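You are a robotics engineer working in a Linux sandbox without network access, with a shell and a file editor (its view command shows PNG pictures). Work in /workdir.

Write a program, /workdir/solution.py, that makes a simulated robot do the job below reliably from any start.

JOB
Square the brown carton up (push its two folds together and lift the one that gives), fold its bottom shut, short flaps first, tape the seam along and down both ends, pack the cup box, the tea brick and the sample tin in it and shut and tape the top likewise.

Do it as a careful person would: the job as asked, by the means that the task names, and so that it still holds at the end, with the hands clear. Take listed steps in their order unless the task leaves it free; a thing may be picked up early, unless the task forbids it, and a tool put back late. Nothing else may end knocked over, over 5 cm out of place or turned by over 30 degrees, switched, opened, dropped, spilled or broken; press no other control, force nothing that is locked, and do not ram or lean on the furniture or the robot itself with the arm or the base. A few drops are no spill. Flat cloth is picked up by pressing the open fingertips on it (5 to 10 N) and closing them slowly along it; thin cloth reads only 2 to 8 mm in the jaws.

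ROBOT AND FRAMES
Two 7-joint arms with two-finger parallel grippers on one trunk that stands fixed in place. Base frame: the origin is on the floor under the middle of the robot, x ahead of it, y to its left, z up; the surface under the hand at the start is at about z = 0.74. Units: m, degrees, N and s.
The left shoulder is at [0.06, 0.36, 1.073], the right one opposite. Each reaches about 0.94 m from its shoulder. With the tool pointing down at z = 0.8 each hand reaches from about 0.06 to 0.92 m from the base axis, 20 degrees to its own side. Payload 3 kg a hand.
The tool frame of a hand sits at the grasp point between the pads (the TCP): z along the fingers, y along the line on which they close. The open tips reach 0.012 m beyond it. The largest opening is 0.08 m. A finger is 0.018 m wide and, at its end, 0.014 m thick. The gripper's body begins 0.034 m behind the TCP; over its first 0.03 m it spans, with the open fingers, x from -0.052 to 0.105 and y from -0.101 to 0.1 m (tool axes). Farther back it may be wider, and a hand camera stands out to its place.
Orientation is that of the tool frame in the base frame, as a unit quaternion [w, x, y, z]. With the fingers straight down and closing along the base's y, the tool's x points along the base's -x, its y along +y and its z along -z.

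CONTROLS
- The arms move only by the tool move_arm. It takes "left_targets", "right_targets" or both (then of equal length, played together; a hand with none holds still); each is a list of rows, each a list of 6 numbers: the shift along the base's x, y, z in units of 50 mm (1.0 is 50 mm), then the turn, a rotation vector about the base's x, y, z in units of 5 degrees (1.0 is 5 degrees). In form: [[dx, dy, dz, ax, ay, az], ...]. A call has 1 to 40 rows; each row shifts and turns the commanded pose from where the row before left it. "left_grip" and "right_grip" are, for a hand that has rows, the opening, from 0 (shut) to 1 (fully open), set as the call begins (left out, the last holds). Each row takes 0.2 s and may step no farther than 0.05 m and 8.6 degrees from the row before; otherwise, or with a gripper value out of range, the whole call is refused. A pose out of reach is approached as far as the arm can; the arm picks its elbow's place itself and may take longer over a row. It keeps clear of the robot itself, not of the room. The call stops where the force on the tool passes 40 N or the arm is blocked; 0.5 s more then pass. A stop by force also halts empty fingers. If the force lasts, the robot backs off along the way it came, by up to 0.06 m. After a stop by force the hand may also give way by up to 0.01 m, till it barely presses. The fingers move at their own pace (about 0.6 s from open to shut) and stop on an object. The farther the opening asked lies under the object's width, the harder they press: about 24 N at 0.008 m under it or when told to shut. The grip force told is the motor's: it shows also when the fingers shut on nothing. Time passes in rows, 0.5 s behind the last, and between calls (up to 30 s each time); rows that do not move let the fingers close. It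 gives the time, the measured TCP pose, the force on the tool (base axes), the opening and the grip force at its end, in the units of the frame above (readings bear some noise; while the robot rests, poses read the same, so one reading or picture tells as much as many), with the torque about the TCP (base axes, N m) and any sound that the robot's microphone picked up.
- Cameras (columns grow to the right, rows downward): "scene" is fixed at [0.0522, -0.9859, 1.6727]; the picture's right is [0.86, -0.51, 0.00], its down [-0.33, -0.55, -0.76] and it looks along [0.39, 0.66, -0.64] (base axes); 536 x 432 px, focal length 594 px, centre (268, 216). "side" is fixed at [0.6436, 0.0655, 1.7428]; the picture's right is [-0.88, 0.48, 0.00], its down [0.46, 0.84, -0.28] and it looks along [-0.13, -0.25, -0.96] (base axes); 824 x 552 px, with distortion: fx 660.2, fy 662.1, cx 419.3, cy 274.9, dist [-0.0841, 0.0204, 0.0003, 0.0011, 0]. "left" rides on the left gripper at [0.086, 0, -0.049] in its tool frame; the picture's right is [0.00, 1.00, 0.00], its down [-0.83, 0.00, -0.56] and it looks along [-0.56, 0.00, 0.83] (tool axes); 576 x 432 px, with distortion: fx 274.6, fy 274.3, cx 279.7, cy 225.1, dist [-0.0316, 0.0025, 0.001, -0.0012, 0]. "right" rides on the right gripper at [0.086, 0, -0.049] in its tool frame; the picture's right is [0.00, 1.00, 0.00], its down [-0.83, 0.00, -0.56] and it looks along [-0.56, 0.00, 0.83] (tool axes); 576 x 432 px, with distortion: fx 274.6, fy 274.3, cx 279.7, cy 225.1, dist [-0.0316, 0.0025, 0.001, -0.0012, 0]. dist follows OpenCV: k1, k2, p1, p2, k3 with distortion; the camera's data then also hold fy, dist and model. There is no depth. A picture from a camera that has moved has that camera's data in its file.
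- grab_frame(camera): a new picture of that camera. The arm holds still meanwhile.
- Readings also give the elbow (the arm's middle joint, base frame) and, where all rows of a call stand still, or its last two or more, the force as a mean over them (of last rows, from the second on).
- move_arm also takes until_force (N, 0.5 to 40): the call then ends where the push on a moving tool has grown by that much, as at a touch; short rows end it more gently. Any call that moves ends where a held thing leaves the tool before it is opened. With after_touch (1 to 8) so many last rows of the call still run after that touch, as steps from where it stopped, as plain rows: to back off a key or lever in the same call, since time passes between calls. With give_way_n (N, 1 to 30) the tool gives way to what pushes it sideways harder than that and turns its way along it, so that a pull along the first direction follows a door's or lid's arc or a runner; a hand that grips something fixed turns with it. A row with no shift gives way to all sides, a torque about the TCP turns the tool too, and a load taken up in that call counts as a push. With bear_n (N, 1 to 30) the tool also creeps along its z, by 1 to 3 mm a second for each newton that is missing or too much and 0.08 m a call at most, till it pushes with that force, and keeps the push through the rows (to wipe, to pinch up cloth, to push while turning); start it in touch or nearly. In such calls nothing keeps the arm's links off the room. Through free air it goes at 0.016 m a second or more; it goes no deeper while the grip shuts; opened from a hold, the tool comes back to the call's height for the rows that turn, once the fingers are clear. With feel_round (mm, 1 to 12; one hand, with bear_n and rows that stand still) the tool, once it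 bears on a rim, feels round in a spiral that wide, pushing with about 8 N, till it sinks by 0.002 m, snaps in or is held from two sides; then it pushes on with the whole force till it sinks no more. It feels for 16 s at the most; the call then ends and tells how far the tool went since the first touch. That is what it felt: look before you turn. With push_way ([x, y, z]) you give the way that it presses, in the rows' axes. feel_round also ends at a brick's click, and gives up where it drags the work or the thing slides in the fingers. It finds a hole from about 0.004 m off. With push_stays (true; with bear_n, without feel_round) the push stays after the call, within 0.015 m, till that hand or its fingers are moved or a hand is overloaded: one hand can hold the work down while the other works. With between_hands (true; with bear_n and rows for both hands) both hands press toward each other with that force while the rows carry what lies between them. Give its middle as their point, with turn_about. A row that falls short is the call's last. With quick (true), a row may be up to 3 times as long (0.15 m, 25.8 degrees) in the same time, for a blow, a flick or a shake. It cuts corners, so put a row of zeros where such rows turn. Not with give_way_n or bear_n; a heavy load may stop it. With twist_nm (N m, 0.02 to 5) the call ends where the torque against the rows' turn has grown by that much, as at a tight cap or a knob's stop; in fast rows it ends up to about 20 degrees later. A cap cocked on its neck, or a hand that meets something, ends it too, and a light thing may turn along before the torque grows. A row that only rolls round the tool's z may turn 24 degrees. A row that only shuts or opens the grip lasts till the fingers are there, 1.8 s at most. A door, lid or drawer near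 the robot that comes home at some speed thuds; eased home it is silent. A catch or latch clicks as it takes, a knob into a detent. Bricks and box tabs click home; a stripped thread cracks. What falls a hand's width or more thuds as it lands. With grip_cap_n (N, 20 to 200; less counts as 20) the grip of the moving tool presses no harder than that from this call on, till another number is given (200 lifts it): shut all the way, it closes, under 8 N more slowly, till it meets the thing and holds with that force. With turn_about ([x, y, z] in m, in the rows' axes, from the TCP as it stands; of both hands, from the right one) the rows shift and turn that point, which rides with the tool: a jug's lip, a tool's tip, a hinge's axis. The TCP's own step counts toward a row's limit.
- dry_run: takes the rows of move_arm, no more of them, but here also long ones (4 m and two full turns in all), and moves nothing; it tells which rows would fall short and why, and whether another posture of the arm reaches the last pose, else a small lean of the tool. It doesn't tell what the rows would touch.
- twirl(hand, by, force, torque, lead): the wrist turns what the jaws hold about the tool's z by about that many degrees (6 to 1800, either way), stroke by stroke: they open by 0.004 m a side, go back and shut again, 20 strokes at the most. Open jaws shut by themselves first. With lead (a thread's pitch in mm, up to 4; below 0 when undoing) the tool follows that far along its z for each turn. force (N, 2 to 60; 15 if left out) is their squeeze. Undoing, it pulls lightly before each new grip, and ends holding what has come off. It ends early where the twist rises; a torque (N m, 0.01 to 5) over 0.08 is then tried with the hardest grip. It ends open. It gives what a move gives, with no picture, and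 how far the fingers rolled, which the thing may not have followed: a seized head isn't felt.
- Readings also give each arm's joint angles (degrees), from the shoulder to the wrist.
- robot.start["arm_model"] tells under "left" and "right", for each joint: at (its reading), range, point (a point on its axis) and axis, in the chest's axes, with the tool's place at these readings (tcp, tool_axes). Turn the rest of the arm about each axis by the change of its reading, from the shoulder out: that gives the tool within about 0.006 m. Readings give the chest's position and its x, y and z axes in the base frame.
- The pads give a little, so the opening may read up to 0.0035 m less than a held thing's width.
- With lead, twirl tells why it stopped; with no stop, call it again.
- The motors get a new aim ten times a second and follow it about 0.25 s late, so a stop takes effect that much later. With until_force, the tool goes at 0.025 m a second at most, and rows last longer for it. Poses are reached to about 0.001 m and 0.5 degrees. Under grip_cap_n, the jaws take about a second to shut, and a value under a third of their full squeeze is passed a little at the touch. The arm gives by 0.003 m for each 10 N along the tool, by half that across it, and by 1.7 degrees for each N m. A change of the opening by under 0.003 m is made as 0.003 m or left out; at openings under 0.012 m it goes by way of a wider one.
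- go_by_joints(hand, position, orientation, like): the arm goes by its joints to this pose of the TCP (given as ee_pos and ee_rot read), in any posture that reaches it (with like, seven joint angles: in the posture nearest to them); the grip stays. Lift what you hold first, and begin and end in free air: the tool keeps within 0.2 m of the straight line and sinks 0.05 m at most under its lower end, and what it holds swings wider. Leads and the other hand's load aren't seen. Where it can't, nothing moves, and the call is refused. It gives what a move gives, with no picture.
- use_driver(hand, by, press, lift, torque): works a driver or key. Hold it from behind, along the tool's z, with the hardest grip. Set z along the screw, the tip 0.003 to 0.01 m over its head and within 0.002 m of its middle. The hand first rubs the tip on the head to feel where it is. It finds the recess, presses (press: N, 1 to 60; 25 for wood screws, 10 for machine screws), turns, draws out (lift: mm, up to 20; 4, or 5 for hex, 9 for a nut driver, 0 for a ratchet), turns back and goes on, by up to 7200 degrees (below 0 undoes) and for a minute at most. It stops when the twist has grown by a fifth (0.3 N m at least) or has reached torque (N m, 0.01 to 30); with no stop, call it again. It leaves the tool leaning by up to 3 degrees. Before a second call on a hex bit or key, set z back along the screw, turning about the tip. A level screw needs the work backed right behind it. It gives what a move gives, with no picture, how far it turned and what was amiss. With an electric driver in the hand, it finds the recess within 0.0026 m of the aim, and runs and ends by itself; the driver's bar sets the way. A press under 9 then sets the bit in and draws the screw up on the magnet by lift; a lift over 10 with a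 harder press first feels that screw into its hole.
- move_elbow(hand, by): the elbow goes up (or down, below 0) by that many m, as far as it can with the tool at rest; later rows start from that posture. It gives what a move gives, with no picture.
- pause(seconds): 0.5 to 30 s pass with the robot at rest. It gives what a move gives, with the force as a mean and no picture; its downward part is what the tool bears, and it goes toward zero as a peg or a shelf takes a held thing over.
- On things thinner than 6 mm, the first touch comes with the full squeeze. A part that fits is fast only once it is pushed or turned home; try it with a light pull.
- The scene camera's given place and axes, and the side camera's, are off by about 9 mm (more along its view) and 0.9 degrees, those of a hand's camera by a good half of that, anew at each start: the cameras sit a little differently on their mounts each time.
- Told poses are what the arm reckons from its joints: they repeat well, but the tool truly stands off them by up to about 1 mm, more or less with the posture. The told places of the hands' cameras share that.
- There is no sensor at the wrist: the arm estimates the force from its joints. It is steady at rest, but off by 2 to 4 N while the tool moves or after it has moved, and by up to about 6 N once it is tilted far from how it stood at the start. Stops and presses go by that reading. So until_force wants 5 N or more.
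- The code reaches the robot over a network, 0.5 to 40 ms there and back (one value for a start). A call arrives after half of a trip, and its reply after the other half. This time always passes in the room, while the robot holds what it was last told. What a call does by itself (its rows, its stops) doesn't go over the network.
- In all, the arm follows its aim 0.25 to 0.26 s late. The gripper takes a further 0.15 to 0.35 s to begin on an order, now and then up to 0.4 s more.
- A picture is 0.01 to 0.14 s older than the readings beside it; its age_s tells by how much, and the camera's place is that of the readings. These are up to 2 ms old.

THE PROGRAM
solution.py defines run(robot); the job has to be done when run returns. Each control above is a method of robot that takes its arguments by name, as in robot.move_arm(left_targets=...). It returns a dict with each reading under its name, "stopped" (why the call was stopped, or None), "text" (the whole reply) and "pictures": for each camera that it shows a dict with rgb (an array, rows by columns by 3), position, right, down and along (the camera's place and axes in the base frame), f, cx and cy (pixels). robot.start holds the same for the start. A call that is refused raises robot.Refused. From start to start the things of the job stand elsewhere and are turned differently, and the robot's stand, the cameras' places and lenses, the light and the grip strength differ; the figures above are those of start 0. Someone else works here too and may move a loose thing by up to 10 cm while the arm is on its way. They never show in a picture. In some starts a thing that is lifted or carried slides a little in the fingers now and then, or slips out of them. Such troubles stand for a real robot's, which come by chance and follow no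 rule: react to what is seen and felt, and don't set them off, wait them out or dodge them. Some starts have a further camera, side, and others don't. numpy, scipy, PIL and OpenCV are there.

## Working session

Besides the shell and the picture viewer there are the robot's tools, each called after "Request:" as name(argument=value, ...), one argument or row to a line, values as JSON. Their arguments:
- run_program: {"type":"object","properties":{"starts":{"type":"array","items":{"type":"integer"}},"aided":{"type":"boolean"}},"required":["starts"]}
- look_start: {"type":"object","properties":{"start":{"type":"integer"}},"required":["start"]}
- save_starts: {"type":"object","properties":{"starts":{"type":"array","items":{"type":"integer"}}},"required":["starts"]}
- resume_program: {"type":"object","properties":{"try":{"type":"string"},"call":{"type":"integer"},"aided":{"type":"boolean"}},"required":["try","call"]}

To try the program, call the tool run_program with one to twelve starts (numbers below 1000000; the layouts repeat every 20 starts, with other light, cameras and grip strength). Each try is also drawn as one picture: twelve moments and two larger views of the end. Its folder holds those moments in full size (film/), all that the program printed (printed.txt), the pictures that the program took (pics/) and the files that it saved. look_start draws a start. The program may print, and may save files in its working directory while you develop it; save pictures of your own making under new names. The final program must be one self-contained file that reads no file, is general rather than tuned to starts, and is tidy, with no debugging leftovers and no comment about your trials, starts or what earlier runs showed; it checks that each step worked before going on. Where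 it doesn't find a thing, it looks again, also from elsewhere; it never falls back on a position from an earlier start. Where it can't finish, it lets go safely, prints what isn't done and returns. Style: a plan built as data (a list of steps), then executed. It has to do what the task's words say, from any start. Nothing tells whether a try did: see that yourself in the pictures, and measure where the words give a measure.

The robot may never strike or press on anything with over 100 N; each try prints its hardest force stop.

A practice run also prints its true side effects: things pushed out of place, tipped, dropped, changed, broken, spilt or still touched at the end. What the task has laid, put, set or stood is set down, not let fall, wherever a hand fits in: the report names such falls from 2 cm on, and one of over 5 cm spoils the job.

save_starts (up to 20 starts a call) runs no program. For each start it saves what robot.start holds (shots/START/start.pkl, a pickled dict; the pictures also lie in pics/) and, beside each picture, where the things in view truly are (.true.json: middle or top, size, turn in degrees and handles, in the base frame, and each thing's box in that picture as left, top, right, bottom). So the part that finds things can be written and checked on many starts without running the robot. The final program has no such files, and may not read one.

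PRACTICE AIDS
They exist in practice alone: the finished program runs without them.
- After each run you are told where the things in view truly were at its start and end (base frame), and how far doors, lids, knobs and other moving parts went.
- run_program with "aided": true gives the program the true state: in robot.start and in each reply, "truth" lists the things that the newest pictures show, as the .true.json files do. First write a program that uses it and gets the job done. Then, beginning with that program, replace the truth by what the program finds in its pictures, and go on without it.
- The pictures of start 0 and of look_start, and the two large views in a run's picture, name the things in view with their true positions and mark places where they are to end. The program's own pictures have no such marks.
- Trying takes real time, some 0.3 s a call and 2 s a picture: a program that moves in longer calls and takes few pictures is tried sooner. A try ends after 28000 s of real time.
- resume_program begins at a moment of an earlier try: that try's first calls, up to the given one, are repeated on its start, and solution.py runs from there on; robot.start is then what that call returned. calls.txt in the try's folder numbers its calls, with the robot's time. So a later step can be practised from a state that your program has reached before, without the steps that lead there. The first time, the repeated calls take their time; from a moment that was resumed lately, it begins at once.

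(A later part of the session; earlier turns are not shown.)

```bash
cd /workdir && ls && cat mk.sh && wc -l src/*.py && cat src/g_main.py
```

```text
__pycache__
dev
dv.py
final_083.py
lg.sh
mk.sh
pics
runs
shots
solution.py
src
src_bak_081
src_bak_096
start0
tile.py
tmp
#!/bin/bash
cd /workdir; cat "$@" > solution.py; python3 -m py_compile solution.py
   75 src/a_geom.py
  151 src/b_arms.py
  172 src/c_view.py
  283 src/d_find.py
  143 src/e_layout.py
  824 src/f_steps.py
  109 src/g_main.py
 1757 total
# ------------------------------------------------------------------------------------- the plan


@dataclass
class Step:
    text: str
    action: callable
    check: callable = None          # looks whether it worked; without one, the action has looked itself
    tries: int = 3


def looks(yaw, *size, **flaps):
    return partial(carton_is, shape=box(*size, **flaps), yaw=yaw)


def packing(name, colour, way):
    return Step(f'pack the {name}', partial(pack, name=name, way=way),
                partial(is_packed, name=name, colour=colour), tries=12)


def taping(face, height):
    return Step(f'tape the {face}', partial(tape, height=height), partial(is_taped, height=height), tries=7)


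PLAN = [
    Step('survey the table', survey),
    Step('make room for the carton', park_goods, room_is_made, tries=9),
    Step('lay the flat carton ready', lay_ready),
    Step('square the carton up', square_up, is_square, tries=5),
    Step('stand it bottom up',
         partial(roll, way=1, half=OUTER[0] / 2, heights=(0.0735, 0.1255), grasp=(-0.015, 0.04), lean=45, yaw=-90),
         looks(-90, *OUTER, HIGH, short=0, long=0)),
    Step('fold the short bottom flaps', fold_short_bottom, looks(-90, *OUTER, HIGH, long=0)),
    Step('turn its seam away from the robot', swing_round, looks(0, *OUTER, HIGH, long=0)),
    Step('fold the long bottom flaps', partial(fold_long, hinge=HIGH, start=0), looks(0, *OUTER, HIGH, long=52)),
    Step('set it for taping the bottom', partial(twist, spot='taping', yaw=TAPING_YAW, height=HIGH),
         looks(TAPING_YAW, *OUTER, HIGH, long=52)),
    taping('bottom', HIGH),
    Step('have the tape gun out of the way', tidy_gun, tries=5),
    Step('set it straight', partial(twist, spot='work', yaw=0, height=HIGH), looks(0, *OUTER, HIGH + 0.002)),
    Step('roll it onto its end', partial(roll, way=-1, half=OUTER[1] / 2, heights=(0.092, 0.104), grasp=(-0.005, 0.048)),
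         looks(0, HIGH + 0.002, OUTER[1], OUTER[0])),
    Step('roll it upright', partial(roll, way=-1, half=OUTER[1] / 2, heights=(0.104, 0.092), grasp=(-0.012, 0.035)),
         looks(0, *OUTER, LOW, short=0, long=0)),
    Step('open its top wide', splay, looks(0, *OUTER, LOW, short=0, long=-56)),
    packing('cup box', 'blue', [(0.019, 0.875, 180, 0), (0.034, 0.872, 180, 0), (0.034, 0.816, 180, 0)]),
    packing('tea brick', 'lit cream', [(0, 0.875, 140, 0), (0, 0.872, 90, 0), (0, 0.822, 90, 0)]),
    packing('sample tin', 'green', [(-0.046, 0.878, 0, 15), (-0.063, 0.875, 0, 24), (-0.063, 0.853, 0, 24),
                                    (-0.068, 0.84, 0, 15), (-0.068, 0.823, 0, 15)]),
    Step('have the box at its place', recentre),
    Step('fold the short top flaps', fold_short_top, goods_are_covered),
    Step('fold the long top flaps', partial(fold_long, hinge=LOW, start=-60), looks(0, *OUTER, LOW, long=48)),
    Step('set it for taping the top', partial(twist, spot='taping', yaw=TAPING_YAW, height=LOW),
         looks(TAPING_YAW, *OUTER, LOW, long=48)),
    taping('top', LOW),
    Step('have the tape gun at its place', tidy_gun),
]


def withdraw(job):
    """Lifts the hands clear, puts back what one of them holds, and opens them."""
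    arms = job.arms
    if arms.load and arms.load[1] == 'carton':
        arms.load = None
    for hand in HANDS:
        with suppress(Failed):
            if not arms.load:
                arms.grip(hand, min(arms.opening(hand) + 0.012, 0.08))
            arms.go(hand, at_height(arms.aim[hand][0], np.clip(arms.aim[hand][0][2] + 0.12, 1.0, 1.2)), step=0.025)
        if arms.reply[hand + '_joint angles'][5] < 0:       # the wrist has flipped over
            arms.relax(hand)
    name = arms.load and arms.load[1]
    with suppress(Failed):
        if name == 'tape gun':
            put_gun_back(job)
        elif name:
            set_down(job, name, job.things[name])


def carry_out(job, step):
    """Tries the step till it is seen to have worked. Tells whether it has."""
    troubles = Failed, ValueError, job.arms.robot.Refused       # a ValueError comes from a picture that shows too little
    for _ in range(step.tries):
        try:
            step.action(job)
            if step.check is None:
                return True
        except troubles as trouble:
            print(f'{step.text}: {trouble}')
            if isinstance(trouble, Slipped):
                job.things[trouble.name].quality = 0
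            withdraw(job)
        try:
            if step.check is not None and step.check(job):
                return True
        except troubles as trouble:
            print(f'{step.text}: {trouble}')
            break
    return False


def run(robot):
    job = Job(Arms(robot))
    for index, step in enumerate(PLAN):
        if not carry_out(job, step):
            withdraw(job)
            print('Not done:', '; '.join(left.text for left in PLAN[index:]))
            return
    print('All steps are done.')
```

```bash
cd /workdir && cat src/f_steps.py | sed -n 1,420p
```

```text
# ------------------------------------------------------------------------------------- looking

OUTER = (LENGTH + CARD, WIDTH + CARD)
HIGH, LOW = 0.182, 0.113            # the long flaps' hinges: standing on the top flaps, and on the bottom

# Views of the table for the left hand, mirrored for the right: eye, target, the picture's down.
SURVEY = [((0.33, 0.42, 1.25), (0.52, 0.38, TABLE), (1, 0, 0)),
          ((0.32, 0.24, 1.20), (0.55, 0.15, TABLE), (1, 0, 0)),
          ((0.50, 0.48, 1.20), (0.55, 0.22, TABLE), (0, -1, 0)),
          ((0.64, 0.36, 1.22), (0.52, 0.25, TABLE), (-1, -1, 0))]
SURVEY_SHIFTS = [(0, 0, 0), (0.05, -0.05, -0.05), (-0.02, 0.1, 0.02)]


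@dataclass
class Job:
    """The arms, and all that has been found out so far."""
    arms: Arms
    optics: dict = field(default_factory=dict)      # hand: mounting error, the table's grey
    things: dict = field(default_factory=dict)      # name: the thing as last seen or moved
    table: Table = None
    layout: Layout = None
    gun_rest: Thing = None
    tours: int = 0
    bare_halves: list = field(default_factory=list)     # of the seam, as last seen

    @property
    def carton(self):
        return self.things['carton']

    def others(self, name):
        return [thing for key, thing in self.things.items() if key != name]

    def picture(self, hand):
        return View(self.arms.robot.grab_frame(camera=hand)['pictures'][hand], self.arms.opening(hand))

    def look(self, hand):
        return self.picture(hand).develop(*self.optics[hand])


def tour(job):
    """Pictures of the table from all of the viewpoints, for each hand. Each tour is shifted against the last."""
    shift = vec(*SURVEY_SHIFTS[job.tours % len(SURVEY_SHIFTS)])
    job.tours += 1

    def pose(side, eye, target, down):
        return aim_camera(*(v * (1, side, 1) for v in (eye + shift, target + shift * (1, 1, 0), vec(*down))))

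    views = {hand: [] for hand in HANDS}
    for viewpoint in SURVEY:
        job.arms.both(pose, [viewpoint], grip=0.08, slack=0.05)
        for hand in HANDS:
            views[hand].append(job.picture(hand))
    return views


def survey(job):
    """Calibrates the hand cameras, finds the five things and maps the table."""
    views = tour(job)
    for hand in HANDS:
        job.optics[hand] = mounting_error(views[hand]), table_grey(views[hand])
    views = [view.develop(*job.optics[hand]) for hand in HANDS for view in views[hand]]
    wanted = {'carton': [flat_carton()], 'tape gun': [gun()], **{n: [good(n, size)] for n, size in GOODS.items()}}
    for name, variants in wanted.items():
        found = locate(views, variants, near(vec(0.5, -0.1), 0.75))
        if found is None or found.quality < 0.55:
            raise Failed(f'the {name} was not found')
        job.things[name] = found
    job.things['carton'] = printed_end_first(views, job.carton)
    job.gun_rest = replace(job.things['tape gun'])
    job.table = Table(bare_table(views, list(job.things.values())))
    job.layout = lay_out(job.table, job.things)


def stand_by(job, nudge=0.0):
    """Puts the open hands high to the left and right of the carton, their cameras on it."""
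    middle = vec(np.clip(job.carton.x, 0.4, 0.6), np.clip(job.carton.y, -0.2, 0.12), 0.83)

    def pose(side):
        return aim_camera(middle + vec(0.03 + nudge, side * 0.28, 0.39), middle, -Y * side)

    job.arms.both(pose, [()], grip=0.08, slack=0.05)
    for hand in HANDS:
        job.arms.relax(hand)


def see_carton(job, *variants):
    """Finds the carton, in one of these shapes, around the place where it is expected."""
    for nudge in (0, -0.12, 0.06):
        stand_by(job, nudge)
        views = [job.look(hand) for hand in HANDS]
        found = locate(views, variants, near(job.carton.place, 0.16), job.carton)
        if found is not None and found.quality > 0.55:
            job.things['carton'] = found
            return views
    raise Failed('the carton is not as it should be')


def expect_carton(job, place, yaw):
    job.things['carton'] = job.carton.moved(place, yaw)


def carton_is(job, shape, yaw):
    """Looks whether the carton has taken this shape and turn, or still has the shape last seen."""
    def kind(thing):
        return thing.size, len(thing.joints)

    see_carton(job, shape, job.carton)
    return (kind(job.carton) == kind(shape) and abs(wrap(job.carton.yaw - yaw, shape.period)) < 12
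            and np.abs(np.subtract(job.carton.joints, shape.joints)).max() < 22)


# ------------------------------------------------------------------------------------- the goods


def see_thing(job, name, hand, find, hover):
    """Brings the hand over the thing till it is seen to lie where the hand waits for it.

    find(job) looks for it when it is lost; hover(thing) gives the hand's pose a little above the grip."""
    arms = job.arms
    for _ in range(6):
        if job.things[name].quality == 0:
            find(job)
        last = job.things[name]
        place, rot = hover(last)
        if np.linalg.norm(arms.aim[hand][0] - place) > 0.04:
            arms.go(hand, at_height(place, max(place[2] + 0.06, min(arms.aim[hand][0][2], 1.0))), rot)
        arms.go(hand, place, rot, grip=0.08)
        found = locate([job.look(hand)], [last], near(last.place, 0.12), last)
        if found is None or found.quality < 0.5:
            arms.go(hand, at_height(place, 1.05))
            last.quality = 0
            continue
        job.things[name] = found
        if np.linalg.norm(found.place - last.place) < 0.012:
            return found
    raise Failed(f'the {name} could not be made out')


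def search(job, name, variants):
    """Looks over the whole table for a thing that is not where it was expected."""
    views = [view.develop(*job.optics[hand]) for hand, taken in tour(job).items() for view in taken]
    for view in views:
        pixels = np.dstack(np.indices(view.clear.shape)[::-1])
        view.clear[look_up(job.table.heights, view.on_plane(pixels, TABLE + 0.01)) > 0.03] = 0
        for part in [part for thing in job.others(name) for part in thing.parts(whole=True)]:
            view.hide(part)
    reach, least = (0.47, 0.45) if name in GOODS else (0.2, 0.35)
    found = locate(views, variants, ~job.table.taken & (GRID[..., 1] < reach))
    if found is None or found.quality < least:
        raise Failed(f'the {name} was not found')
    job.things[name] = found


def ways_to_lie(name):
    sizes = {(max(a, b), min(a, b), c) for a, b, c in itertools.permutations(GOODS[name])}
    return [good(name, size) for size in sorted(sizes, key=lambda size: size != GOODS[name])]


def hemmed_in(job, place, rot):
    """Whether a hand that comes down to this pose would meet the open box."""
    hand = cover(rectangles(HAND_ZONE + CAMERA_ZONE, place, yaw_of(rot[:, 0])))
    return bool(job.carton.size) and (hand & ground_plans([job.carton])).any()


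def grip_on_good(job, name, thing, depth, lean=0):
    """The left hand's pose that reaches `depth` below the thing's top and has the most room."""
    place = thing.place + Z * max(thing.size[2] + 0.012 - depth, 0.018)
    upright_tin = name == 'sample tin' and thing.size[0] == thing.size[1]
    yaws = range(-15, 250, 15) if upright_tin else (thing.yaw, thing.yaw + 180)

    def cost(yaw):
        rot = leaning(heading(yaw), lean)
        clash = job.table.clash(place, rot, job.others(name)) + 0.005 * hemmed_in(job, place, rot)
        twisted = max(abs(wrist_roll('left', place, rot) + 45) + 2 * lean - 152, 0)
        return 300 * clash + twisted + abs(wrap(yaw - 90)) / 90

    return place, leaning(heading(min(yaws, key=cost)), lean)


def crowding(job, name, cells):
    """How many of these cells that thing cannot lie on."""
    return (cells & (job.table.taken | ground_plans(job.others(name)) | (GRID[..., 0] < job.table.edge))).sum()


def make_way(job, name, lean):
    """Has the open box at the spot nearest to its own from which it leaves the hand room to take that thing."""
    def in_reach(state):
        return not hemmed_in(state, *grip_on_good(state, name, job.things[name], 0, lean))

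    for shift in sorted(block((0, -0.04, 0.04), np.arange(-4, 3) * 0.04, (0,)), key=np.linalg.norm):
        moved = job.carton.moved(job.layout.work + shift, 0)
        blocked = shift.any() and crowding(job, 'carton', cover(moved.parts()[:1]))
        if not blocked and in_reach(replace(job, things={**job.things, 'carton': moved})):
            have_open_box_at(job, moved.place)
            if in_reach(job):
                return
    raise Failed(f'the hand cannot get at the {name}')


def lay_flat(job, name, thing):
    """Draws a thing that stands on a narrow side over by the fingertips on its top edge, to a side that has room."""
    arms, (_, width, height) = job.arms, thing.size
    top, rot = grip_on_good(job, name, thing, 0)

    def trouble(way):
        landing = ground_plans([thing.moved(thing.place + way * share * height, thing.yaw) for share in (0.8, 1.2)])
        end = top + way * (width / 2 + 0.7 * height) - Z * 0.2 * height
        return crowding(job, name, landing) + 10000 * job.table.clash(end, rot, job.others(name)) + 200 * hemmed_in(job, end, rot)

    way = min((heading(thing.yaw + 90), heading(thing.yaw - 90)), key=trouble)
    arms.go('left', top + way * (width / 2 - 0.008) + Z * 0.015, rot, grip=0)
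    thing.quality = 0
    if arms.shift('left', -Z * 0.02, step=0.002, until_force=6):
        touch, lever = arms.aim['left'][0] - Z * 0.003, Z * height - way * 0.014
        arms.move({'left': [(touch - lever + turn(np.cross(Z, way), angle) @ lever, rot) for angle in range(0, 51, 5)]},
                  step=0.005)


def take_good(job, name, depth, lean=0):
    """Grips one of the goods `depth` below its top and lifts it."""
    arms = job.arms

    def hover(thing):
        place, rot = grip_on_good(job, name, thing, depth, lean)
        if hemmed_in(job, place, rot):
            raise Failed(f'the {name} lies too close to the box')
        return at_height(place, TABLE + max(thing.size[2], 0.044) + 0.045), rot

    thing = see_thing(job, name, 'left', partial(search, name=name, variants=ways_to_lie(name)), hover)
    if thing.size != GOODS[name]:
        lay_flat(job, name, thing)
        raise Failed(f'the {name} had toppled')
    arms.go('left', *hover(thing), grip=thing.size[1] + 0.018)
    arms.feel_to('left', *grip_on_good(job, name, thing, depth, lean), f'the {name} is not where it was seen')
    arms.grasp('left', name, thing.size[1])
    arms.shift('left', Z * 0.06, step=0.015)


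def set_down(job, name, thing):
    """Sets the held one of the goods on the table, to lie like `thing`."""
    arms = job.arms
    place, rot = grip_on_good(job, name, thing, 0.028)
    arms.go('left', at_height(place, max(place[2] + 0.06, arms.aim['left'][0][2])), rot, step=0.025)
    arms.go('left', place + Z * 0.022, step=0.02)
    arms.go('left', place - Z * 0.003, step=0.003, until_force=6)
    arms.let_go()
    arms.go('left', at_height(place, 0.9))
    job.things[name] = thing


def park_goods(job):
    """Sets aside those of the goods that lie where the carton or the hands have to go."""
    for name in in_the_way(job.things, job.layout.needed):
        parked = parking_place(job.table, job.layout.needed, job.things[name], job.others(name))
        if parked is None:
            raise Failed(f'there is no room for the {name}')
        take_good(job, name, 0.028)
        set_down(job, name, parked)


def room_is_made(job):
    return not in_the_way(job.things, job.layout.needed)


def pack(job, name, way):
    """Lowers a thing into the box as far as the hand goes, and lets go.

    `way` lists the hand's stops: how far along from the box's middle, how high, its turn against the box, its lean."""
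    make_way(job, name, lean=way[-1][3])
    arms, carton = job.arms, job.carton

    def pose(along, z, camera, lean):
        return at_height(carton.place + heading(carton.yaw) * along, z), leaning(heading(carton.yaw + camera), lean)

    entry, *inside = [pose(*stop) for stop in way]
    take_good(job, name, 0.012, lean=way[-1][3])
    arms.go('left', at_height(arms.aim['left'][0], 0.965), step=0.025)
    arms.go('left', at_height(entry[0], 0.965), entry[1], step=0.025)
    arms.go('left', *entry, step=0.02)
    arms.move({'left': inside}, step=0.008, swing=4)
    if arms.pose('left')[0][2] > way[-1][1] + 0.013:
        raise Failed('the hand does not get deep enough into the box')
    arms.let_go()
    del job.things[name]
    arms.move({'left': [*inside[-2::-1], entry, (at_height(entry[0], 1.0), entry[1])]}, step=0.02)


def area_shown(job, views, colour, xs, height):
    """The area in which the views show that colour on a level strip across the box."""
    strip = np.dstack(np.meshgrid(np.arange(*xs, 0.002), np.arange(-0.065, 0.065, 0.002), height))
    strip = strip @ turn(Z, job.carton.yaw).T + job.carton.place
    shown = np.max([np.multiply(*view.sample(view.colour(colour), strip)) for view in views], axis=0)
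    return shown.sum() * 0.002 ** 2


def is_packed(job, name, colour):
    """Looks into the box for the thing's colour. Let go in there, it may lie hidden, if it is not on the table."""
    if area_shown(job, see_carton(job, job.carton), colour, (-0.095, 0.095), 0.05) > GOODS[name][0] ** 2 / 6:
        job.things.pop(name, None)
    elif name not in job.things:
        with suppress(Failed):
            search(job, name, ways_to_lie(name))
    return name not in job.things


def goods_are_covered(job):
    """Looks whether the short top flaps hide the goods that lie at the two ends of the box."""
    views = see_carton(job, box(*OUTER, LOW, long=-56))
    return all(area_shown(job, views, colour, xs, LOW) < 0.00015
               for colour in ('blue', 'green') for xs in ((-0.095, -0.045), (0.045, 0.095)))


# ------------------------------------------------------------------------------------ the carton


def lies_ready(job):
    goal = job.layout.flat
    return np.linalg.norm(job.carton.place - goal.place) < 0.015 and abs(wrap(job.carton.yaw - goal.yaw)) < 5


def lay_ready(job):
    """Drags the flat carton under the fingertips to where it is squared, its folds to the left and right."""
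    arms = job.arms
    for _ in range(9):
        job.things['carton'] = printed_end_first(see_carton(job, flat_carton()), job.carton)
        if lies_ready(job):
            return
        flat, goal = job.carton, job.layout.flat
        way = job.table.drag_way(flat, goal, job.others('carton'))
        way = [pose for pose in way if abs(pose[2] - flat.yaw) < 55]
        flip = min((0, 180), key=lambda flip: abs(wrap((flat.yaw + way[-1][2]) / 2 + flip + 125)))

        def pose(x, y, yaw, z):
            return vec(x, y, z) + heading(yaw) * 0.03, leaning(heading(yaw + flip), 0)

        arms.go('right', *pose(*way[0], 0.9))
        arms.go('right', *pose(*way[0], TABLE + 0.033))
        if not arms.go('right', *pose(*way[0], TABLE + 0.012), step=0.002, until_force=6):
            raise Failed('the carton was not felt')
        pressed = arms.aim['right'][0][2] - 0.003
        arms.move({'right': [pose(*point, pressed) for point in way]}, step=0.012, swing=3)
        arms.shift('right', Z * 0.08)
        expect_carton(job, way[-1][:2], way[-1][2])
    raise Failed('the carton does not follow the hand')


# The fold that gives: angle of the side wall, slack for both hands, the pusher's lean, a drop of its grip.
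RISING = [(8, 0, 0, 0), (15, 0.005, 0, 0), (25, 0.004, 0, 0.008), (35, 0.002, 10, 0),
          (45, 0.001, 25, 0), (55, 0, 35, 0), (62, 0, 40, 0), (68, 0, 40, 0)]


def square_up(job):
    """Pushes the two folds together, lifts the one that gives, and bends it past square so that it stays."""
    if not job.carton.joints and not lies_ready(job):
        lay_ready(job)
    arms, start = job.arms, job.carton
    u, last = heading(start.yaw), max((2, *start.joints))
    half = 0.098 + 0.072 * cos(last)
    blocker = leaning(-u, 6)

    def point(along, height):
        return start.place + u * along + Z * height

    def pusher(fold, lean):
        return fold - leaning(u, -lean) @ vec(-0.009, 0, 0.004), leaning(u, -lean)

    lean = np.interp(last, [row[0] for row in RISING], [row[2] for row in RISING])
    fold = point(half + 0.009, max(0.14 * sin(last), 0.016))
    arms.move({'left': [(point(-half - 0.02, 0.24), blocker), (point(-half - 0.016, 0.03), blocker)],
               'right': [pusher(point(half + 0.03, 0.24), lean), pusher(fold + Z * 0.015, lean)]}, grip=0.048)
    arms.go('left', point(-half - 0.016, 0.017), step=0.004)
    arms.go('left', point(-half - 0.016, 0.006), step=0.001, until_force=6)
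    arms.go('right', *pusher(fold, lean), step=0.005)
    rising = [row for row in RISING if row[0] > last + 4]
    squeeze = sum(row[1] for row in rising)
    if last < 10:
        if not arms.go('right', *pusher(fold - u * 0.038, 0), step=0.003, until_force=8):
            raise Failed('the fold was not felt')
        left, fold = arms.aim['left'][0], arms.aim['right'][0] - u * 0.009 - Z * 0.004
    else:
        left, fold = arms.aim['left'][0] + u * 0.01, fold - u * 0.012
    left, fold = left + u * squeeze, fold - u * squeeze
    arms.move({'left': [(left, blocker)], 'right': [pusher(fold, lean)]}, step=0.004)
    for angle, slack, lean, drop in rising:
        fold = fold + 0.14 * (u * (cos(angle) - cos(last)) + Z * (sin(angle) - sin(last))) + u * slack - Z * drop
        left, last = left - u * slack, angle
        arms.persist({'left': [(left, blocker)], 'right': [pusher(fold, lean)]}, step=0.008 if angle < 50 else 0.0025, swing=5)
    if (arms.force('right') - arms.force('left')) @ u < 7:
        raise Failed('the fold has slipped off the fingers')

    # From here on the far wall leans on the back of the left hand, which gives way step by step.
    arms.go('left', left - u * 0.008 + Z * 0.002, step=0.003)
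    for k, rise in enumerate((0.003, 0.005, 0.007, 0.008, 0.008, 0.007), 1):
        arms.persist({'left': [(left - u * (0.008 + 0.0066 * k) + Z * 0.004, blocker)],
                      'right': [pusher(fold + Z * rise - u * 0.012 * k, 40)]}, step=0.004)

    # Pressed onto the table, the carton needs no left hand to be dragged past square.
    pressing = dict(bear_n=18, push_way=[0, 0, -1], push_stays=True)
    arms.move({'right': [arms.aim['right']] * 8}, **pressing)
    arms.move({'left': [(left - u * 0.09 + Z * 0.04, blocker), (left - u * 0.2 + Z * 0.3, blocker)]})
    for k in range(2, 9):
        arms.shift('right', -u * 0.012, step=0.003, **pressing)
        if arms.pose('right')[0][2] < TABLE + 0.135 - 0.005 * k:
            raise Failed('the carton has sprung back')
    arms.wait(10)
    arms.shift('right', u * 0.075 + Z * 0.04, step=0.006, slack=0.02)
    arms.shift('right', u * 0.02 + Z * 0.08, slack=0.02)
    expect_carton(job, point(0.123 - half, 0), start.yaw)


def is_square(job):
    see_carton(job, flat_carton(), *(lying_tube(angle) for angle in (25, 55, 87)))
    return bool(job.carton.joints) and job.carton.joints[0] > 78


def roll(job, way, half, heights, grasp, lean=42, yaw=0):
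    """Clamps the carton between the hands and gives it a quarter turn, its top away from the robot or toward it.

    `half` is half its width, `heights` its middle's before and after, `grasp` the point held (ahead, up)."""
    arms, start, goal = job.arms, job.carton, job.layout.work
```

```bash
cd /workdir && cat src/f_steps.py | sed -n 420,830p
```

```text
    arms, start, goal = job.arms, job.carton, job.layout.work
    wrist = turn(Y, -12 if way > 0 else 78) @ Z

    def pose(side, gap, angle=0, lift=0.0):
        share = angle / 90
        spin = turn(Z, wrap(start.yaw - yaw) * (1 - share)) @ turn(Y, way * angle)
        middle = start.place + (goal - start.place) * share
        middle[2] += heights[0] * cos(angle) + heights[1] * sin(angle) + lift
        return (middle + spin @ vec(grasp[0], side * (half + 0.014 + gap), grasp[1]),
                spin @ tool(-(Y * side * sin(lean) + wrist * cos(lean)), Y * side))

    arms.both(pose, [(0.07, 0, 0.17), (0.03, 0, 0.05), (0.02, 0)], grip=0.04)
    arms.both(pose, [(-0.004, 0)], step=0.005)
    arms.both(pose, [(-0.004, angle, 0.012) for angle in range(0, 91, 6)])
    arms.both(pose, [(-0.004, 90, -0.001)], step=0.004)
    arms.both(pose, [(0.02, 90)], step=0.01)
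    arms.both(pose, [(0.05, 90, 0.16)])
    expect_carton(job, goal, yaw)


def flap_poses(job, out, reach, hinge):
    """Poses for hands at two opposite flaps, the left one's toward `out`, from (inward, up, lean) at the hinge."""
    def pose(side, inward, up, lean):
        return job.carton.place + out * side * (reach - inward) + Z * (hinge + up), leaning(out * side, lean)
    return pose


def fold_short_bottom(job):
    """Folds the short flaps from both sides, far past level, so that they come to rest level."""
    arms = job.arms
    pose = flap_poses(job, -heading(job.carton.yaw), LENGTH / 2, HIGH - 0.004)
    arms.both(pose, [(-0.04, 0.13, 55), (-0.03, 0.055, 55)], grip=0.032)
    arms.both(pose, [(-0.01, 0.055, 55), (0.005, 0.052, 55), (0.018, 0.042, 55), (0.022, 0.03, 55),
                     (0.02, 0.018, 50)], step=0.008)
    arms.both(pose, [(0.016, 0.006, 42), (0.009, -0.004, 29)], step=0.004)
    arms.wait(12)
    arms.both(pose, [(0.01, 0.04, 40), (-0.03, 0.15, 30)])


def slide(job, goal, toward, reach, hinge):
    """Takes the box by the upright flap that stands `toward` this side of it and slides it, straight, to the goal."""
    arms, start = job.arms, job.carton

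    def pose(share, lift):
        out = start.yaw * (1 - share) + toward
        flap = start.place + (goal - start.place) * share + heading(out) * reach
        return flap + Z * (hinge + 0.053 + lift), leaning(heading(out + 90), 0)

    arms.move({'right': [pose(0, 0.08), pose(0, 0)]}, grip=0.032)
    arms.grasp('right', 'carton', CARD)
    arms.move({'right': [pose(share, 0.002) for share in np.linspace(0, 1, 13)] + [pose(1, 0)]})
    arms.let_go(0.028)
    arms.go('right', *pose(1, 0.08))
    expect_carton(job, goal, 0)


def swing_round(job):
    """Slides the box round by its near long flap, so that its seam points away from the robot."""
    slide(job, job.layout.work, -90, WIDTH / 2, HIGH)


def have_open_box_at(job, spot):
    for _ in range(3):
        if np.linalg.norm(job.carton.place - spot) < 0.02 and abs(job.carton.yaw) < 10:
            return
        slide(job, spot, 180, LENGTH / 2, LOW - 0.004)
        see_carton(job, job.carton)
    raise Failed('the box does not follow the hand')


def recentre(job):
    have_open_box_at(job, job.layout.work)


def fold_long(job, hinge, start):
    """Folds both long flaps down from the angle `start` at which they stand, and holds them a while."""
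    arms = job.arms
    pose = flap_poses(job, heading(job.carton.yaw + 90), WIDTH / 2, hinge)

    def behind(angle):
        radius = 0.045 - 0.003 * max(angle, 0) / 90
        return (radius * sin(angle) - 0.017 * cos(angle), radius * cos(angle) + 0.017 * sin(angle),
                np.interp(angle, (-45, 15), (62, 45)))

    if start < 0:
        arms.both(pose, [(-0.12, 0.16, 55), (-0.095, 0.014, 62)], grip=0.032)
    else:
        arms.both(pose, [(-0.05, 0.12, 45), (-0.03, 0.05, 45)], grip=0.032)
    arms.both(pose, [behind(angle) for angle in range(start, 31, 15)], step=0.008)
    arms.both(pose, [behind(angle) for angle in (45, 60, 75, 85, 90)], step=0.008)
    arms.wait(12)
    arms.both(pose, [(0.02, 0.07, 45)], step=0.01)
    arms.both(pose, [(-0.05, 0.16, 35)])


def twist(job, spot, yaw, height, width=OUTER[1]):
    """Clamps the box by its left and right walls and sets it at one of the layout's spots, turned to `yaw`."""
    arms, start, goal = job.arms, job.carton, getattr(job.layout, spot)

    def pose(side, gap, share=0.0, lift=0.0):
        out = heading(start.yaw + (yaw - start.yaw) * share + 90 * side)
        middle = start.place + (goal - start.place) * share + Z * (height - 0.03 + lift)
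        return middle + out * (width / 2 + 0.013 + gap), leaning(out, 22)

    arms.both(pose, [(0.05, 0, 0.17), (0.025, 0, 0.06), (0.02, 0)], grip=0.056)
    arms.both(pose, [(-0.004, 0)], step=0.005)
    arms.both(pose, [(-0.004, share, 0.004) for share in np.linspace(0, 1, 8)] + [(-0.004, 1)], step=0.02)
    arms.both(pose, [(0.02, 1)], step=0.01)
    arms.both(pose, [(0.04, 1, 0.17)])
    expect_carton(job, goal, yaw)


def turn_round(job, height):
    """Turns the box so that its ends change places: first by its long walls, then by its ends."""
    for width in OUTER[::-1]:
        twist(job, 'work', 45, height, width)
        expect_carton(job, job.carton.place, -45)
    see_carton(job, job.carton)


def splay(job):
    """Bends the long top flaps outward, to make room for the hand."""
    arms = job.arms
    pose = flap_poses(job, heading(job.carton.yaw + 90), WIDTH / 2, LOW)
    arms.both(pose, [(-0.03, 0.18, 25), (0.026, 0.11, 25)], grip=0.032)
    arms.both(pose, [(0.026, 0.053, 25)], step=0.02)
    arms.both(pose, [(-0.02, 0.053, 25), (-0.04, 0.042, 25), (-0.05, 0.025, 25), (-0.05, 0.008, 25)], step=0.005)
    arms.wait(6)
    arms.both(pose, [(-0.05, 0.09, 25), (-0.08, 0.18, 25)])


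def fold_short_top(job):
    """Folds the short flaps with one hand at the far end and one at the near end, far past level."""
    arms = job.arms
    out = heading(job.carton.yaw) * (1 if job.carton.y > 0 else -1)
    pose = flap_poses(job, out, LENGTH / 2, LOW - 0.004)

    def aside(side, up):
        place, rot = pose(side, -0.04, up, 12)
        return place + Y * side * 0.17, rot

    arms.both(aside, [(0.25,)], grip=0.032)
    arms.both(pose, [(-0.03, 0.17, 12), (-0.028, 0.056, 12)])
    arms.both(pose, [(0, 0.056, 12), (0.018, 0.052, 12), (0.03, 0.038, 12), (0.034, 0.016, 12)], step=0.008)
    arms.both(pose, [(0.03, 0, 12), (0.026, -0.011, 12), (0.024, -0.014, 12)], step=0.004)
    arms.wait(12)
    arms.both(pose, [(0.025, 0.04, 12), (-0.02, 0.17, 12)])
    arms.both(aside, [(0.25,)])


# -------------------------------------------------------------------------------------- taping

TAPING_YAW = 27                     # the seam points past the right shoulder, so that the arm can follow it
GUN_GRIP = vec(-0.187, 0.034, 0)
HAND_ON_GUN = turn(Y, 15) @ leaning(-X, 0)


def hand_for_gun(roller, rot):
    return roller + rot @ GUN_GRIP, rot @ HAND_ON_GUN


def tipped_gun(thing, share, lift=0.0):
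    """The hand's pose as it turns the gun up about its nose, which stays on the table and bears half of it.

    Lifted flat, the gun would swivel between the pads."""
    rot = turn(Z, thing.yaw) @ turn(Y, 25 * share ** 0.7) @ turn(X, 65 * share)
    lowest = ((np.vstack(gun().parts(whole=True)) - Z * (TABLE + GUN_MIDDLE)) @ rot.T)[:, 2].min()
    return hand_for_gun(thing.place + Z * (lift - lowest), rot)


def by_handle_end(thing, twirl, angle=0, lift=0.0, lean=0):
    """The hand's pose at the end of the gun's handle, when that is raised about the nose by `angle`."""
    end = turn(Z, thing.yaw) @ turn(Y, angle) @ vec(-0.281, 0.034 * cos(thing.roll), 0)
    height = (GUN_MIDDLE + 0.004) * cos(angle) + 0.013 * sin(angle) + lift
    return thing.place + end + Z * height, leaning(-heading(thing.yaw), lean - 15 * (twirl % 360 == 0)) @ turn(Z, twirl)


def awkwardness(job, pose):
    """How badly the right hand fits into this pose, for want of room, of turn in its wrist or of bend in its elbow."""
    cramped = max(0.335 - np.linalg.norm(pose[0] - 0.21 * pose[1][:, 2] - shoulder('right')), 0)
    twisted = max(abs(wrist_roll('right', *pose) + 45) - 150, 0)
    return 1000 * (job.table.clash(*pose, job.others('tape gun')) + cramped) + twisted


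def reach_down(job, place, rot, opening):
    """Lowers the right hand to that pose, feeling its way among the things around."""
    job.arms.go('right', at_height(place, 1.02), rot, grip=opening)
    job.arms.relax('right')
    job.arms.feel_to('right', place, rot, 'the hand has no room at the tape gun')


def drag_gun(job, thing, way):
    """Drags the gun by the fingertips on its reel. Dragged sideways, it tips over from its edge."""
    arms, reel = job.arms, thing.parts()[0]
    top = at_height(reel.mean(axis=0), reel[:, 2].max() + 0.012)
    rot = min((leaning(heading(thing.yaw + angle), 0) for angle in (90, -90, 60, -60, 120, -120, 180, 0, 30, -30, 150, -150)),
              key=lambda rot: awkwardness(job, (top, rot)) + awkwardness(job, (top + way, rot)))
    reach_down(job, top + Z * 0.014, rot, 0.02)
    arms.shift('right', -Z * 0.024, step=0.002, until_force=8)
    touch = arms.aim['right'][0]
    arms.move({'right': [(touch - Z * 0.004, rot), (touch + way - Z * (0.007 if thing.roll % 180 else 0.004), rot)]}, step=0.008)


def tip_gun_over(job, thing):
    """Tips the gun from its edge to a side that has room, by choice right side up; or else draws it into the open."""
    def landing(side):
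        return crowding(job, 'tape gun', cover(rectangles([((-0.2, 0), (0.03 * side, 0.15 * side))], thing.place, thing.yaw)))

    side = min((1, -1), key=lambda side: landing(side) - 60 * (side * thing.roll > 0))
    if landing(side) < 200:
        drag_gun(job, thing, heading(thing.yaw + 90 * side) * 0.08)
    else:
        along = heading(thing.yaw)
        drag_gun(job, thing, along * np.copysign(0.12, (job.gun_rest.place - thing.place) @ along))


def carry_gun_home(job, thing, twirl, goal):
    """Stands the gun on its nose by the end of its handle, carries it hanging and lays it down right side up."""
    arms = job.arms
    lying, laid = partial(by_handle_end, thing, twirl), partial(by_handle_end, goal, twirl + thing.roll)
    reach_down(job, *lying(), 0.048)
    arms.grip('right', 0, force=20)         # so lightly that it swivels between the pads
    arms.wait(1)
    arms.move({'right': [lying(angle) for angle in range(0, 81, 8)] + [lying(90, 0.03)]}, step=0.025)
    arms.go('right', *laid(90, 0.03), step=0.025)
    arms.move({'right': [laid(78, 0.02, 20)] + [laid(angle, 0, angle / 4) for angle in range(75, 0, -6)]}, step=0.02)
    arms.grip('right', 0.048)


def lay_gun_right(job, thing):
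    """Brings the lying gun a step nearer to its place: into the open, or from there home."""
    rest = job.gun_rest
    ways = [(twirl, rest.moved(rest.place + X * ahead, rest.yaw - askew))
            for twirl in (0, 180) for ahead in (0, 0.03, 0.06) for askew in (0, 15)]
    laying = [awkwardness(job, by_handle_end(goal, twirl + thing.roll)) + crowding(job, 'tape gun', ground_plans([goal])) / 3
              for twirl, goal in ways]

    def costs(there):
        return [cost + awkwardness(job, by_handle_end(there, twirl)) for cost, (twirl, _) in zip(laying, ways)]

    def trouble(there):
        room = crowding(job, 'tape gun', ground_plans([there]) & near(there.place, 0.2) | near(there.place, 0.09))
        return min(costs(there)) + room / 10 + 60 * np.linalg.norm(there.place - thing.place)

    best = min((thing.moved(thing.place + shift, thing.yaw) for shift in block(*[np.linspace(-0.15, 0.15, 7)] * 2, (0,))),
               key=trouble)
    if trouble(best) < trouble(thing) - 3:
        drag_gun(job, thing, best.place - thing.place)
    else:
        carry_gun_home(job, thing, *ways[np.argmin(costs(thing))])


def recover_gun(job):
    """Looks for the gun and, wherever and however it lies, gets it right side up at its place."""
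    rest = job.gun_rest
    for _ in range(6):
        see_carton(job, job.carton)
        search(job, 'tape gun', [fallen_gun(roll) for roll in (0, 180, 90, -90)])
        job.arms.relax('right')
        thing = job.things['tape gun']
        if (thing.roll == 0 and np.linalg.norm(thing.place - rest.place) < 0.12 and abs(wrap(thing.yaw - rest.yaw)) < 30
                and awkwardness(job, tipped_gun(thing, 0)) < awkwardness(job, tipped_gun(rest, 0)) + 5):
            job.things['tape gun'] = rest.moved(thing.place, thing.yaw)
            return
        thing.quality = 0
        job.arms.shift('left', Y * 0.15)
        (tip_gun_over if thing.roll % 180 else lay_gun_right)(job, thing)
        job.arms.shift('right', Z * 0.25)
    raise Failed('the tape gun could not be laid right')


def tidy_gun(job):
    """Gets the gun back to its place if it has slipped out of the fingers."""
    if job.things['tape gun'].quality == 0:
        recover_gun(job)


def take_gun(job):
    arms = job.arms
    thing = see_thing(job, 'tape gun', 'right', recover_gun, lambda thing: tipped_gun(thing, 0, 0.06))
    arms.go('right', *tipped_gun(thing, 0, 0.06), grip=0.048)
    arms.feel_to('right', *tipped_gun(thing, 0), 'the tape gun is not where it was seen')
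    arms.grasp('right', 'tape gun', 0.022)
    arms.move({'right': [tipped_gun(thing, share, 0.001) for share in np.linspace(0, 1, 16) ** 1.4]})
    arms.go('right', *tipped_gun(thing, 1.35, 0.05), step=0.02)


def handle_width(view):
    """How wide the held gun's handle seems to the hand's camera. It narrows as it slides out of the fingers."""
    face = np.dstack(np.meshgrid(np.linspace(-0.26, -0.215, 15), np.arange(0.019, 0.049, 0.0002), 0.0145))
    red, _ = view.sample(view.colour('red'), view.from_hand((face - GUN_GRIP) @ HAND_ON_GUN))
    return np.percentile((red > 0.5).sum(axis=0), 30) * 0.0002


def put_gun_back(job):
    arms, rest = job.arms, job.gun_rest
    arms.move({'right': [tipped_gun(rest, 1.35, 0.12), tipped_gun(rest, 1, 0.04)]}, step=0.03)
    arms.move({'right': [tipped_gun(rest, share, 0.03) for share in np.linspace(1, 0, 12) ** 1.4]})
    arms.go('right', *tipped_gun(rest, 0, -0.004), step=0.003, until_force=8)
    arms.let_go(0.026)
    arms.shift('right', Z * 0.2)
    job.things['tape gun'] = replace(rest)


def tape(job, height):
    """Rolls tape up the far end, along the seam and down the near end, while the left hand holds the flaps down."""
    tidy_gun(job)
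    if job.bare_halves == ['far']:          # a weak grip presses the roller harder on the near end
        job.bare_halves = []
        turn_round(job, height)
    if np.linalg.norm(job.carton.place - job.layout.taping) > 0.02 or abs(wrap(job.carton.yaw - TAPING_YAW)) > 6:
        twist(job, 'taping', TAPING_YAW, height)
        see_carton(job, job.carton)
    take_gun(job)
    arms, yaw = job.arms, job.carton.yaw
    u, w = heading(yaw), heading(yaw + 90)

    def point(along, up, across=0.0):
        return job.carton.place + u * along + w * across + Z * (height + 0.002 + up)

    def gun_at(along, up, pitch, across=0.0):
        return hand_for_gun(point(along, up, across), turn(Z, yaw) @ turn(Y, pitch) @ turn(X, 90))

    def roller():
        place, rot = arms.pose('right')
        offset = place - rot @ HAND_ON_GUN.T @ GUN_GRIP - point(0, 0)
        return offset @ u, offset[2]

    def steer(*waypoints, step=0.006):
        arms.move({'right': [gun_at(*waypoint) for waypoint in waypoints]}, step=step)

    def press(force, way, rise=0.0, rows=14):
        """Presses with that force, over and above what the arm reads in free air, and then rolls up or down."""
        place, rot = arms.aim['right']
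        arms.move({'right': [(place, rot)] * rows + [(place + Z * rise, rot)]}, step=0.005,
                  bear_n=float(np.clip(force - idle @ way, 1, 30)), push_way=way.tolist())

    steer((0.1, 0.12, 40, -0.22), step=0.04)
    arms.move({'left': [(point(-0.065, up), leaning(u, 0)) for up in (0.16, 0.075)]}, grip=0.076)
    arms.go('left', point(-0.065, 0.035), step=0.01)
    arms.go('left', point(-0.065, 0.0065), step=0.006, grip=0.048)
    steer((0.14, 0.08, 90), (0.135, 0.04, 90), step=0.03)
    if not 0.0182 < handle_width(job.look('right')) < 0.023:
        raise Failed('the tape gun has shifted in the fingers')
    steer((0.129, -0.05, 80), step=0.03)
    idle = arms.force('right')
    steer((0.12, -0.06, 80), (0.114, -0.06, 80))
    press(8, -u, 0.075)
    along, _ = roller()
    steer((along, 0.036, 84), (0.09, 0.036, 90))
    press(11, -Z, rows=20)
    slid = roller()[1] - 0.0112

    def on_top(along, pitch):
        give = 0.0017 + 0.004 * cos(pitch) ** 2
        return along - slid * cos(pitch), 0.011 + slid * sin(pitch) - give, pitch

    steer(on_top(0.1, 90), on_top(0.083, 90))
    arms.move({'left': [(point(*stop), leaning(u, 0)) for stop in ((-0.065, 0.06), (-0.03, 0.15, 0.2), (0.07, 0.17, 0.2))]})
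    steer(*(on_top(*stop) for stop in ((0.068, 77), (0.053, 65), (0.035, 53), (0.015, 42), (-0.025, 35),
                                       (-0.065, 28), (-0.098, 22))))
    arms.go('left', point(0.07, 0.06), grip=0.068)
    free = arms.force('left')
    arms.go('left', point(0.07, 0.003), step=0.01)
    if (arms.force('left') - free) @ Z < 6:
        raise Failed('the box is not under the left hand')
    low = 20 if arms.reply['right_grip_force'] > 22 else 5       # the flatter the gun, the less it pries the fingers open
    steer(on_top(-0.112, low), (-0.12 - slid, 0.002, low), (-0.12 - slid, -0.004, low))
    press(7, u, slid * sin(low) - 0.056)
    along, up = roller()
    steer((along - 0.004, up - 0.01, low + 5), (along - 0.006, up - 0.02, 35), (along - 0.012, up - 0.02, 42),
          (-0.15, -0.078, 42))
    steer((-0.15, 0.05, 45), step=0.04)
    steer((-0.1, 0.12, 40, -0.25), step=0.04)
    arms.go('left', point(0.07, 0.17))
    put_gun_back(job)


def tape_contrast(view, top, yaw, runs):
    """How much yellower the box is on its middle line than beside it, so far from its top's middle and on down its end."""
    run, across = np.meshgrid(runs, (-0.012, -0.006, 0.006, 0.012, -0.05, -0.04, 0.04, 0.05))
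    points = np.dstack([np.minimum(run, OUTER[0] / 2), across, -np.maximum(run - OUTER[0] / 2, 0)])
    yellow, _ = view.sample(view.tint @ np.float32((1, -1)), points @ turn(Z, yaw).T + top)
    return yellow[:4].mean(axis=0) - np.median(yellow[4:], axis=0)


def is_taped(job, height):
    """Looks at the box from beyond its two ends: tape has to lie along the seam and down both of them."""
    see_carton(job, box(*OUTER, height, long=90), job.carton)
    top, end = job.carton.place + Z * (height + 0.002), OUTER[0] / 2

    def pose(side):
        out = heading(job.carton.yaw + 40) * side
        return aim_camera(top + out * 0.29 + Z * 0.19, top, -out)

    job.arms.both(pose, [()], slack=0.05)
    runs = np.arange(0.003, end + 0.075, 0.006)
    job.bare_halves = []
    for hand, half in zip(HANDS, ('far', 'near')):
        contrast = tape_contrast(job.look(hand), top, job.carton.yaw + 90 - 90 * SIDE[hand], runs)
        if contrast[runs < end - 0.01].min() < 0.2 or contrast[np.abs(runs - end - 0.02) < 0.013].min() < 0.04:
            job.bare_halves.append(half)
    if not job.bare_halves:
        job.things['carton'] = box(*OUTER, height + 0.002).moved(job.carton.place, job.carton.yaw)
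    return not job.bare_halves
```

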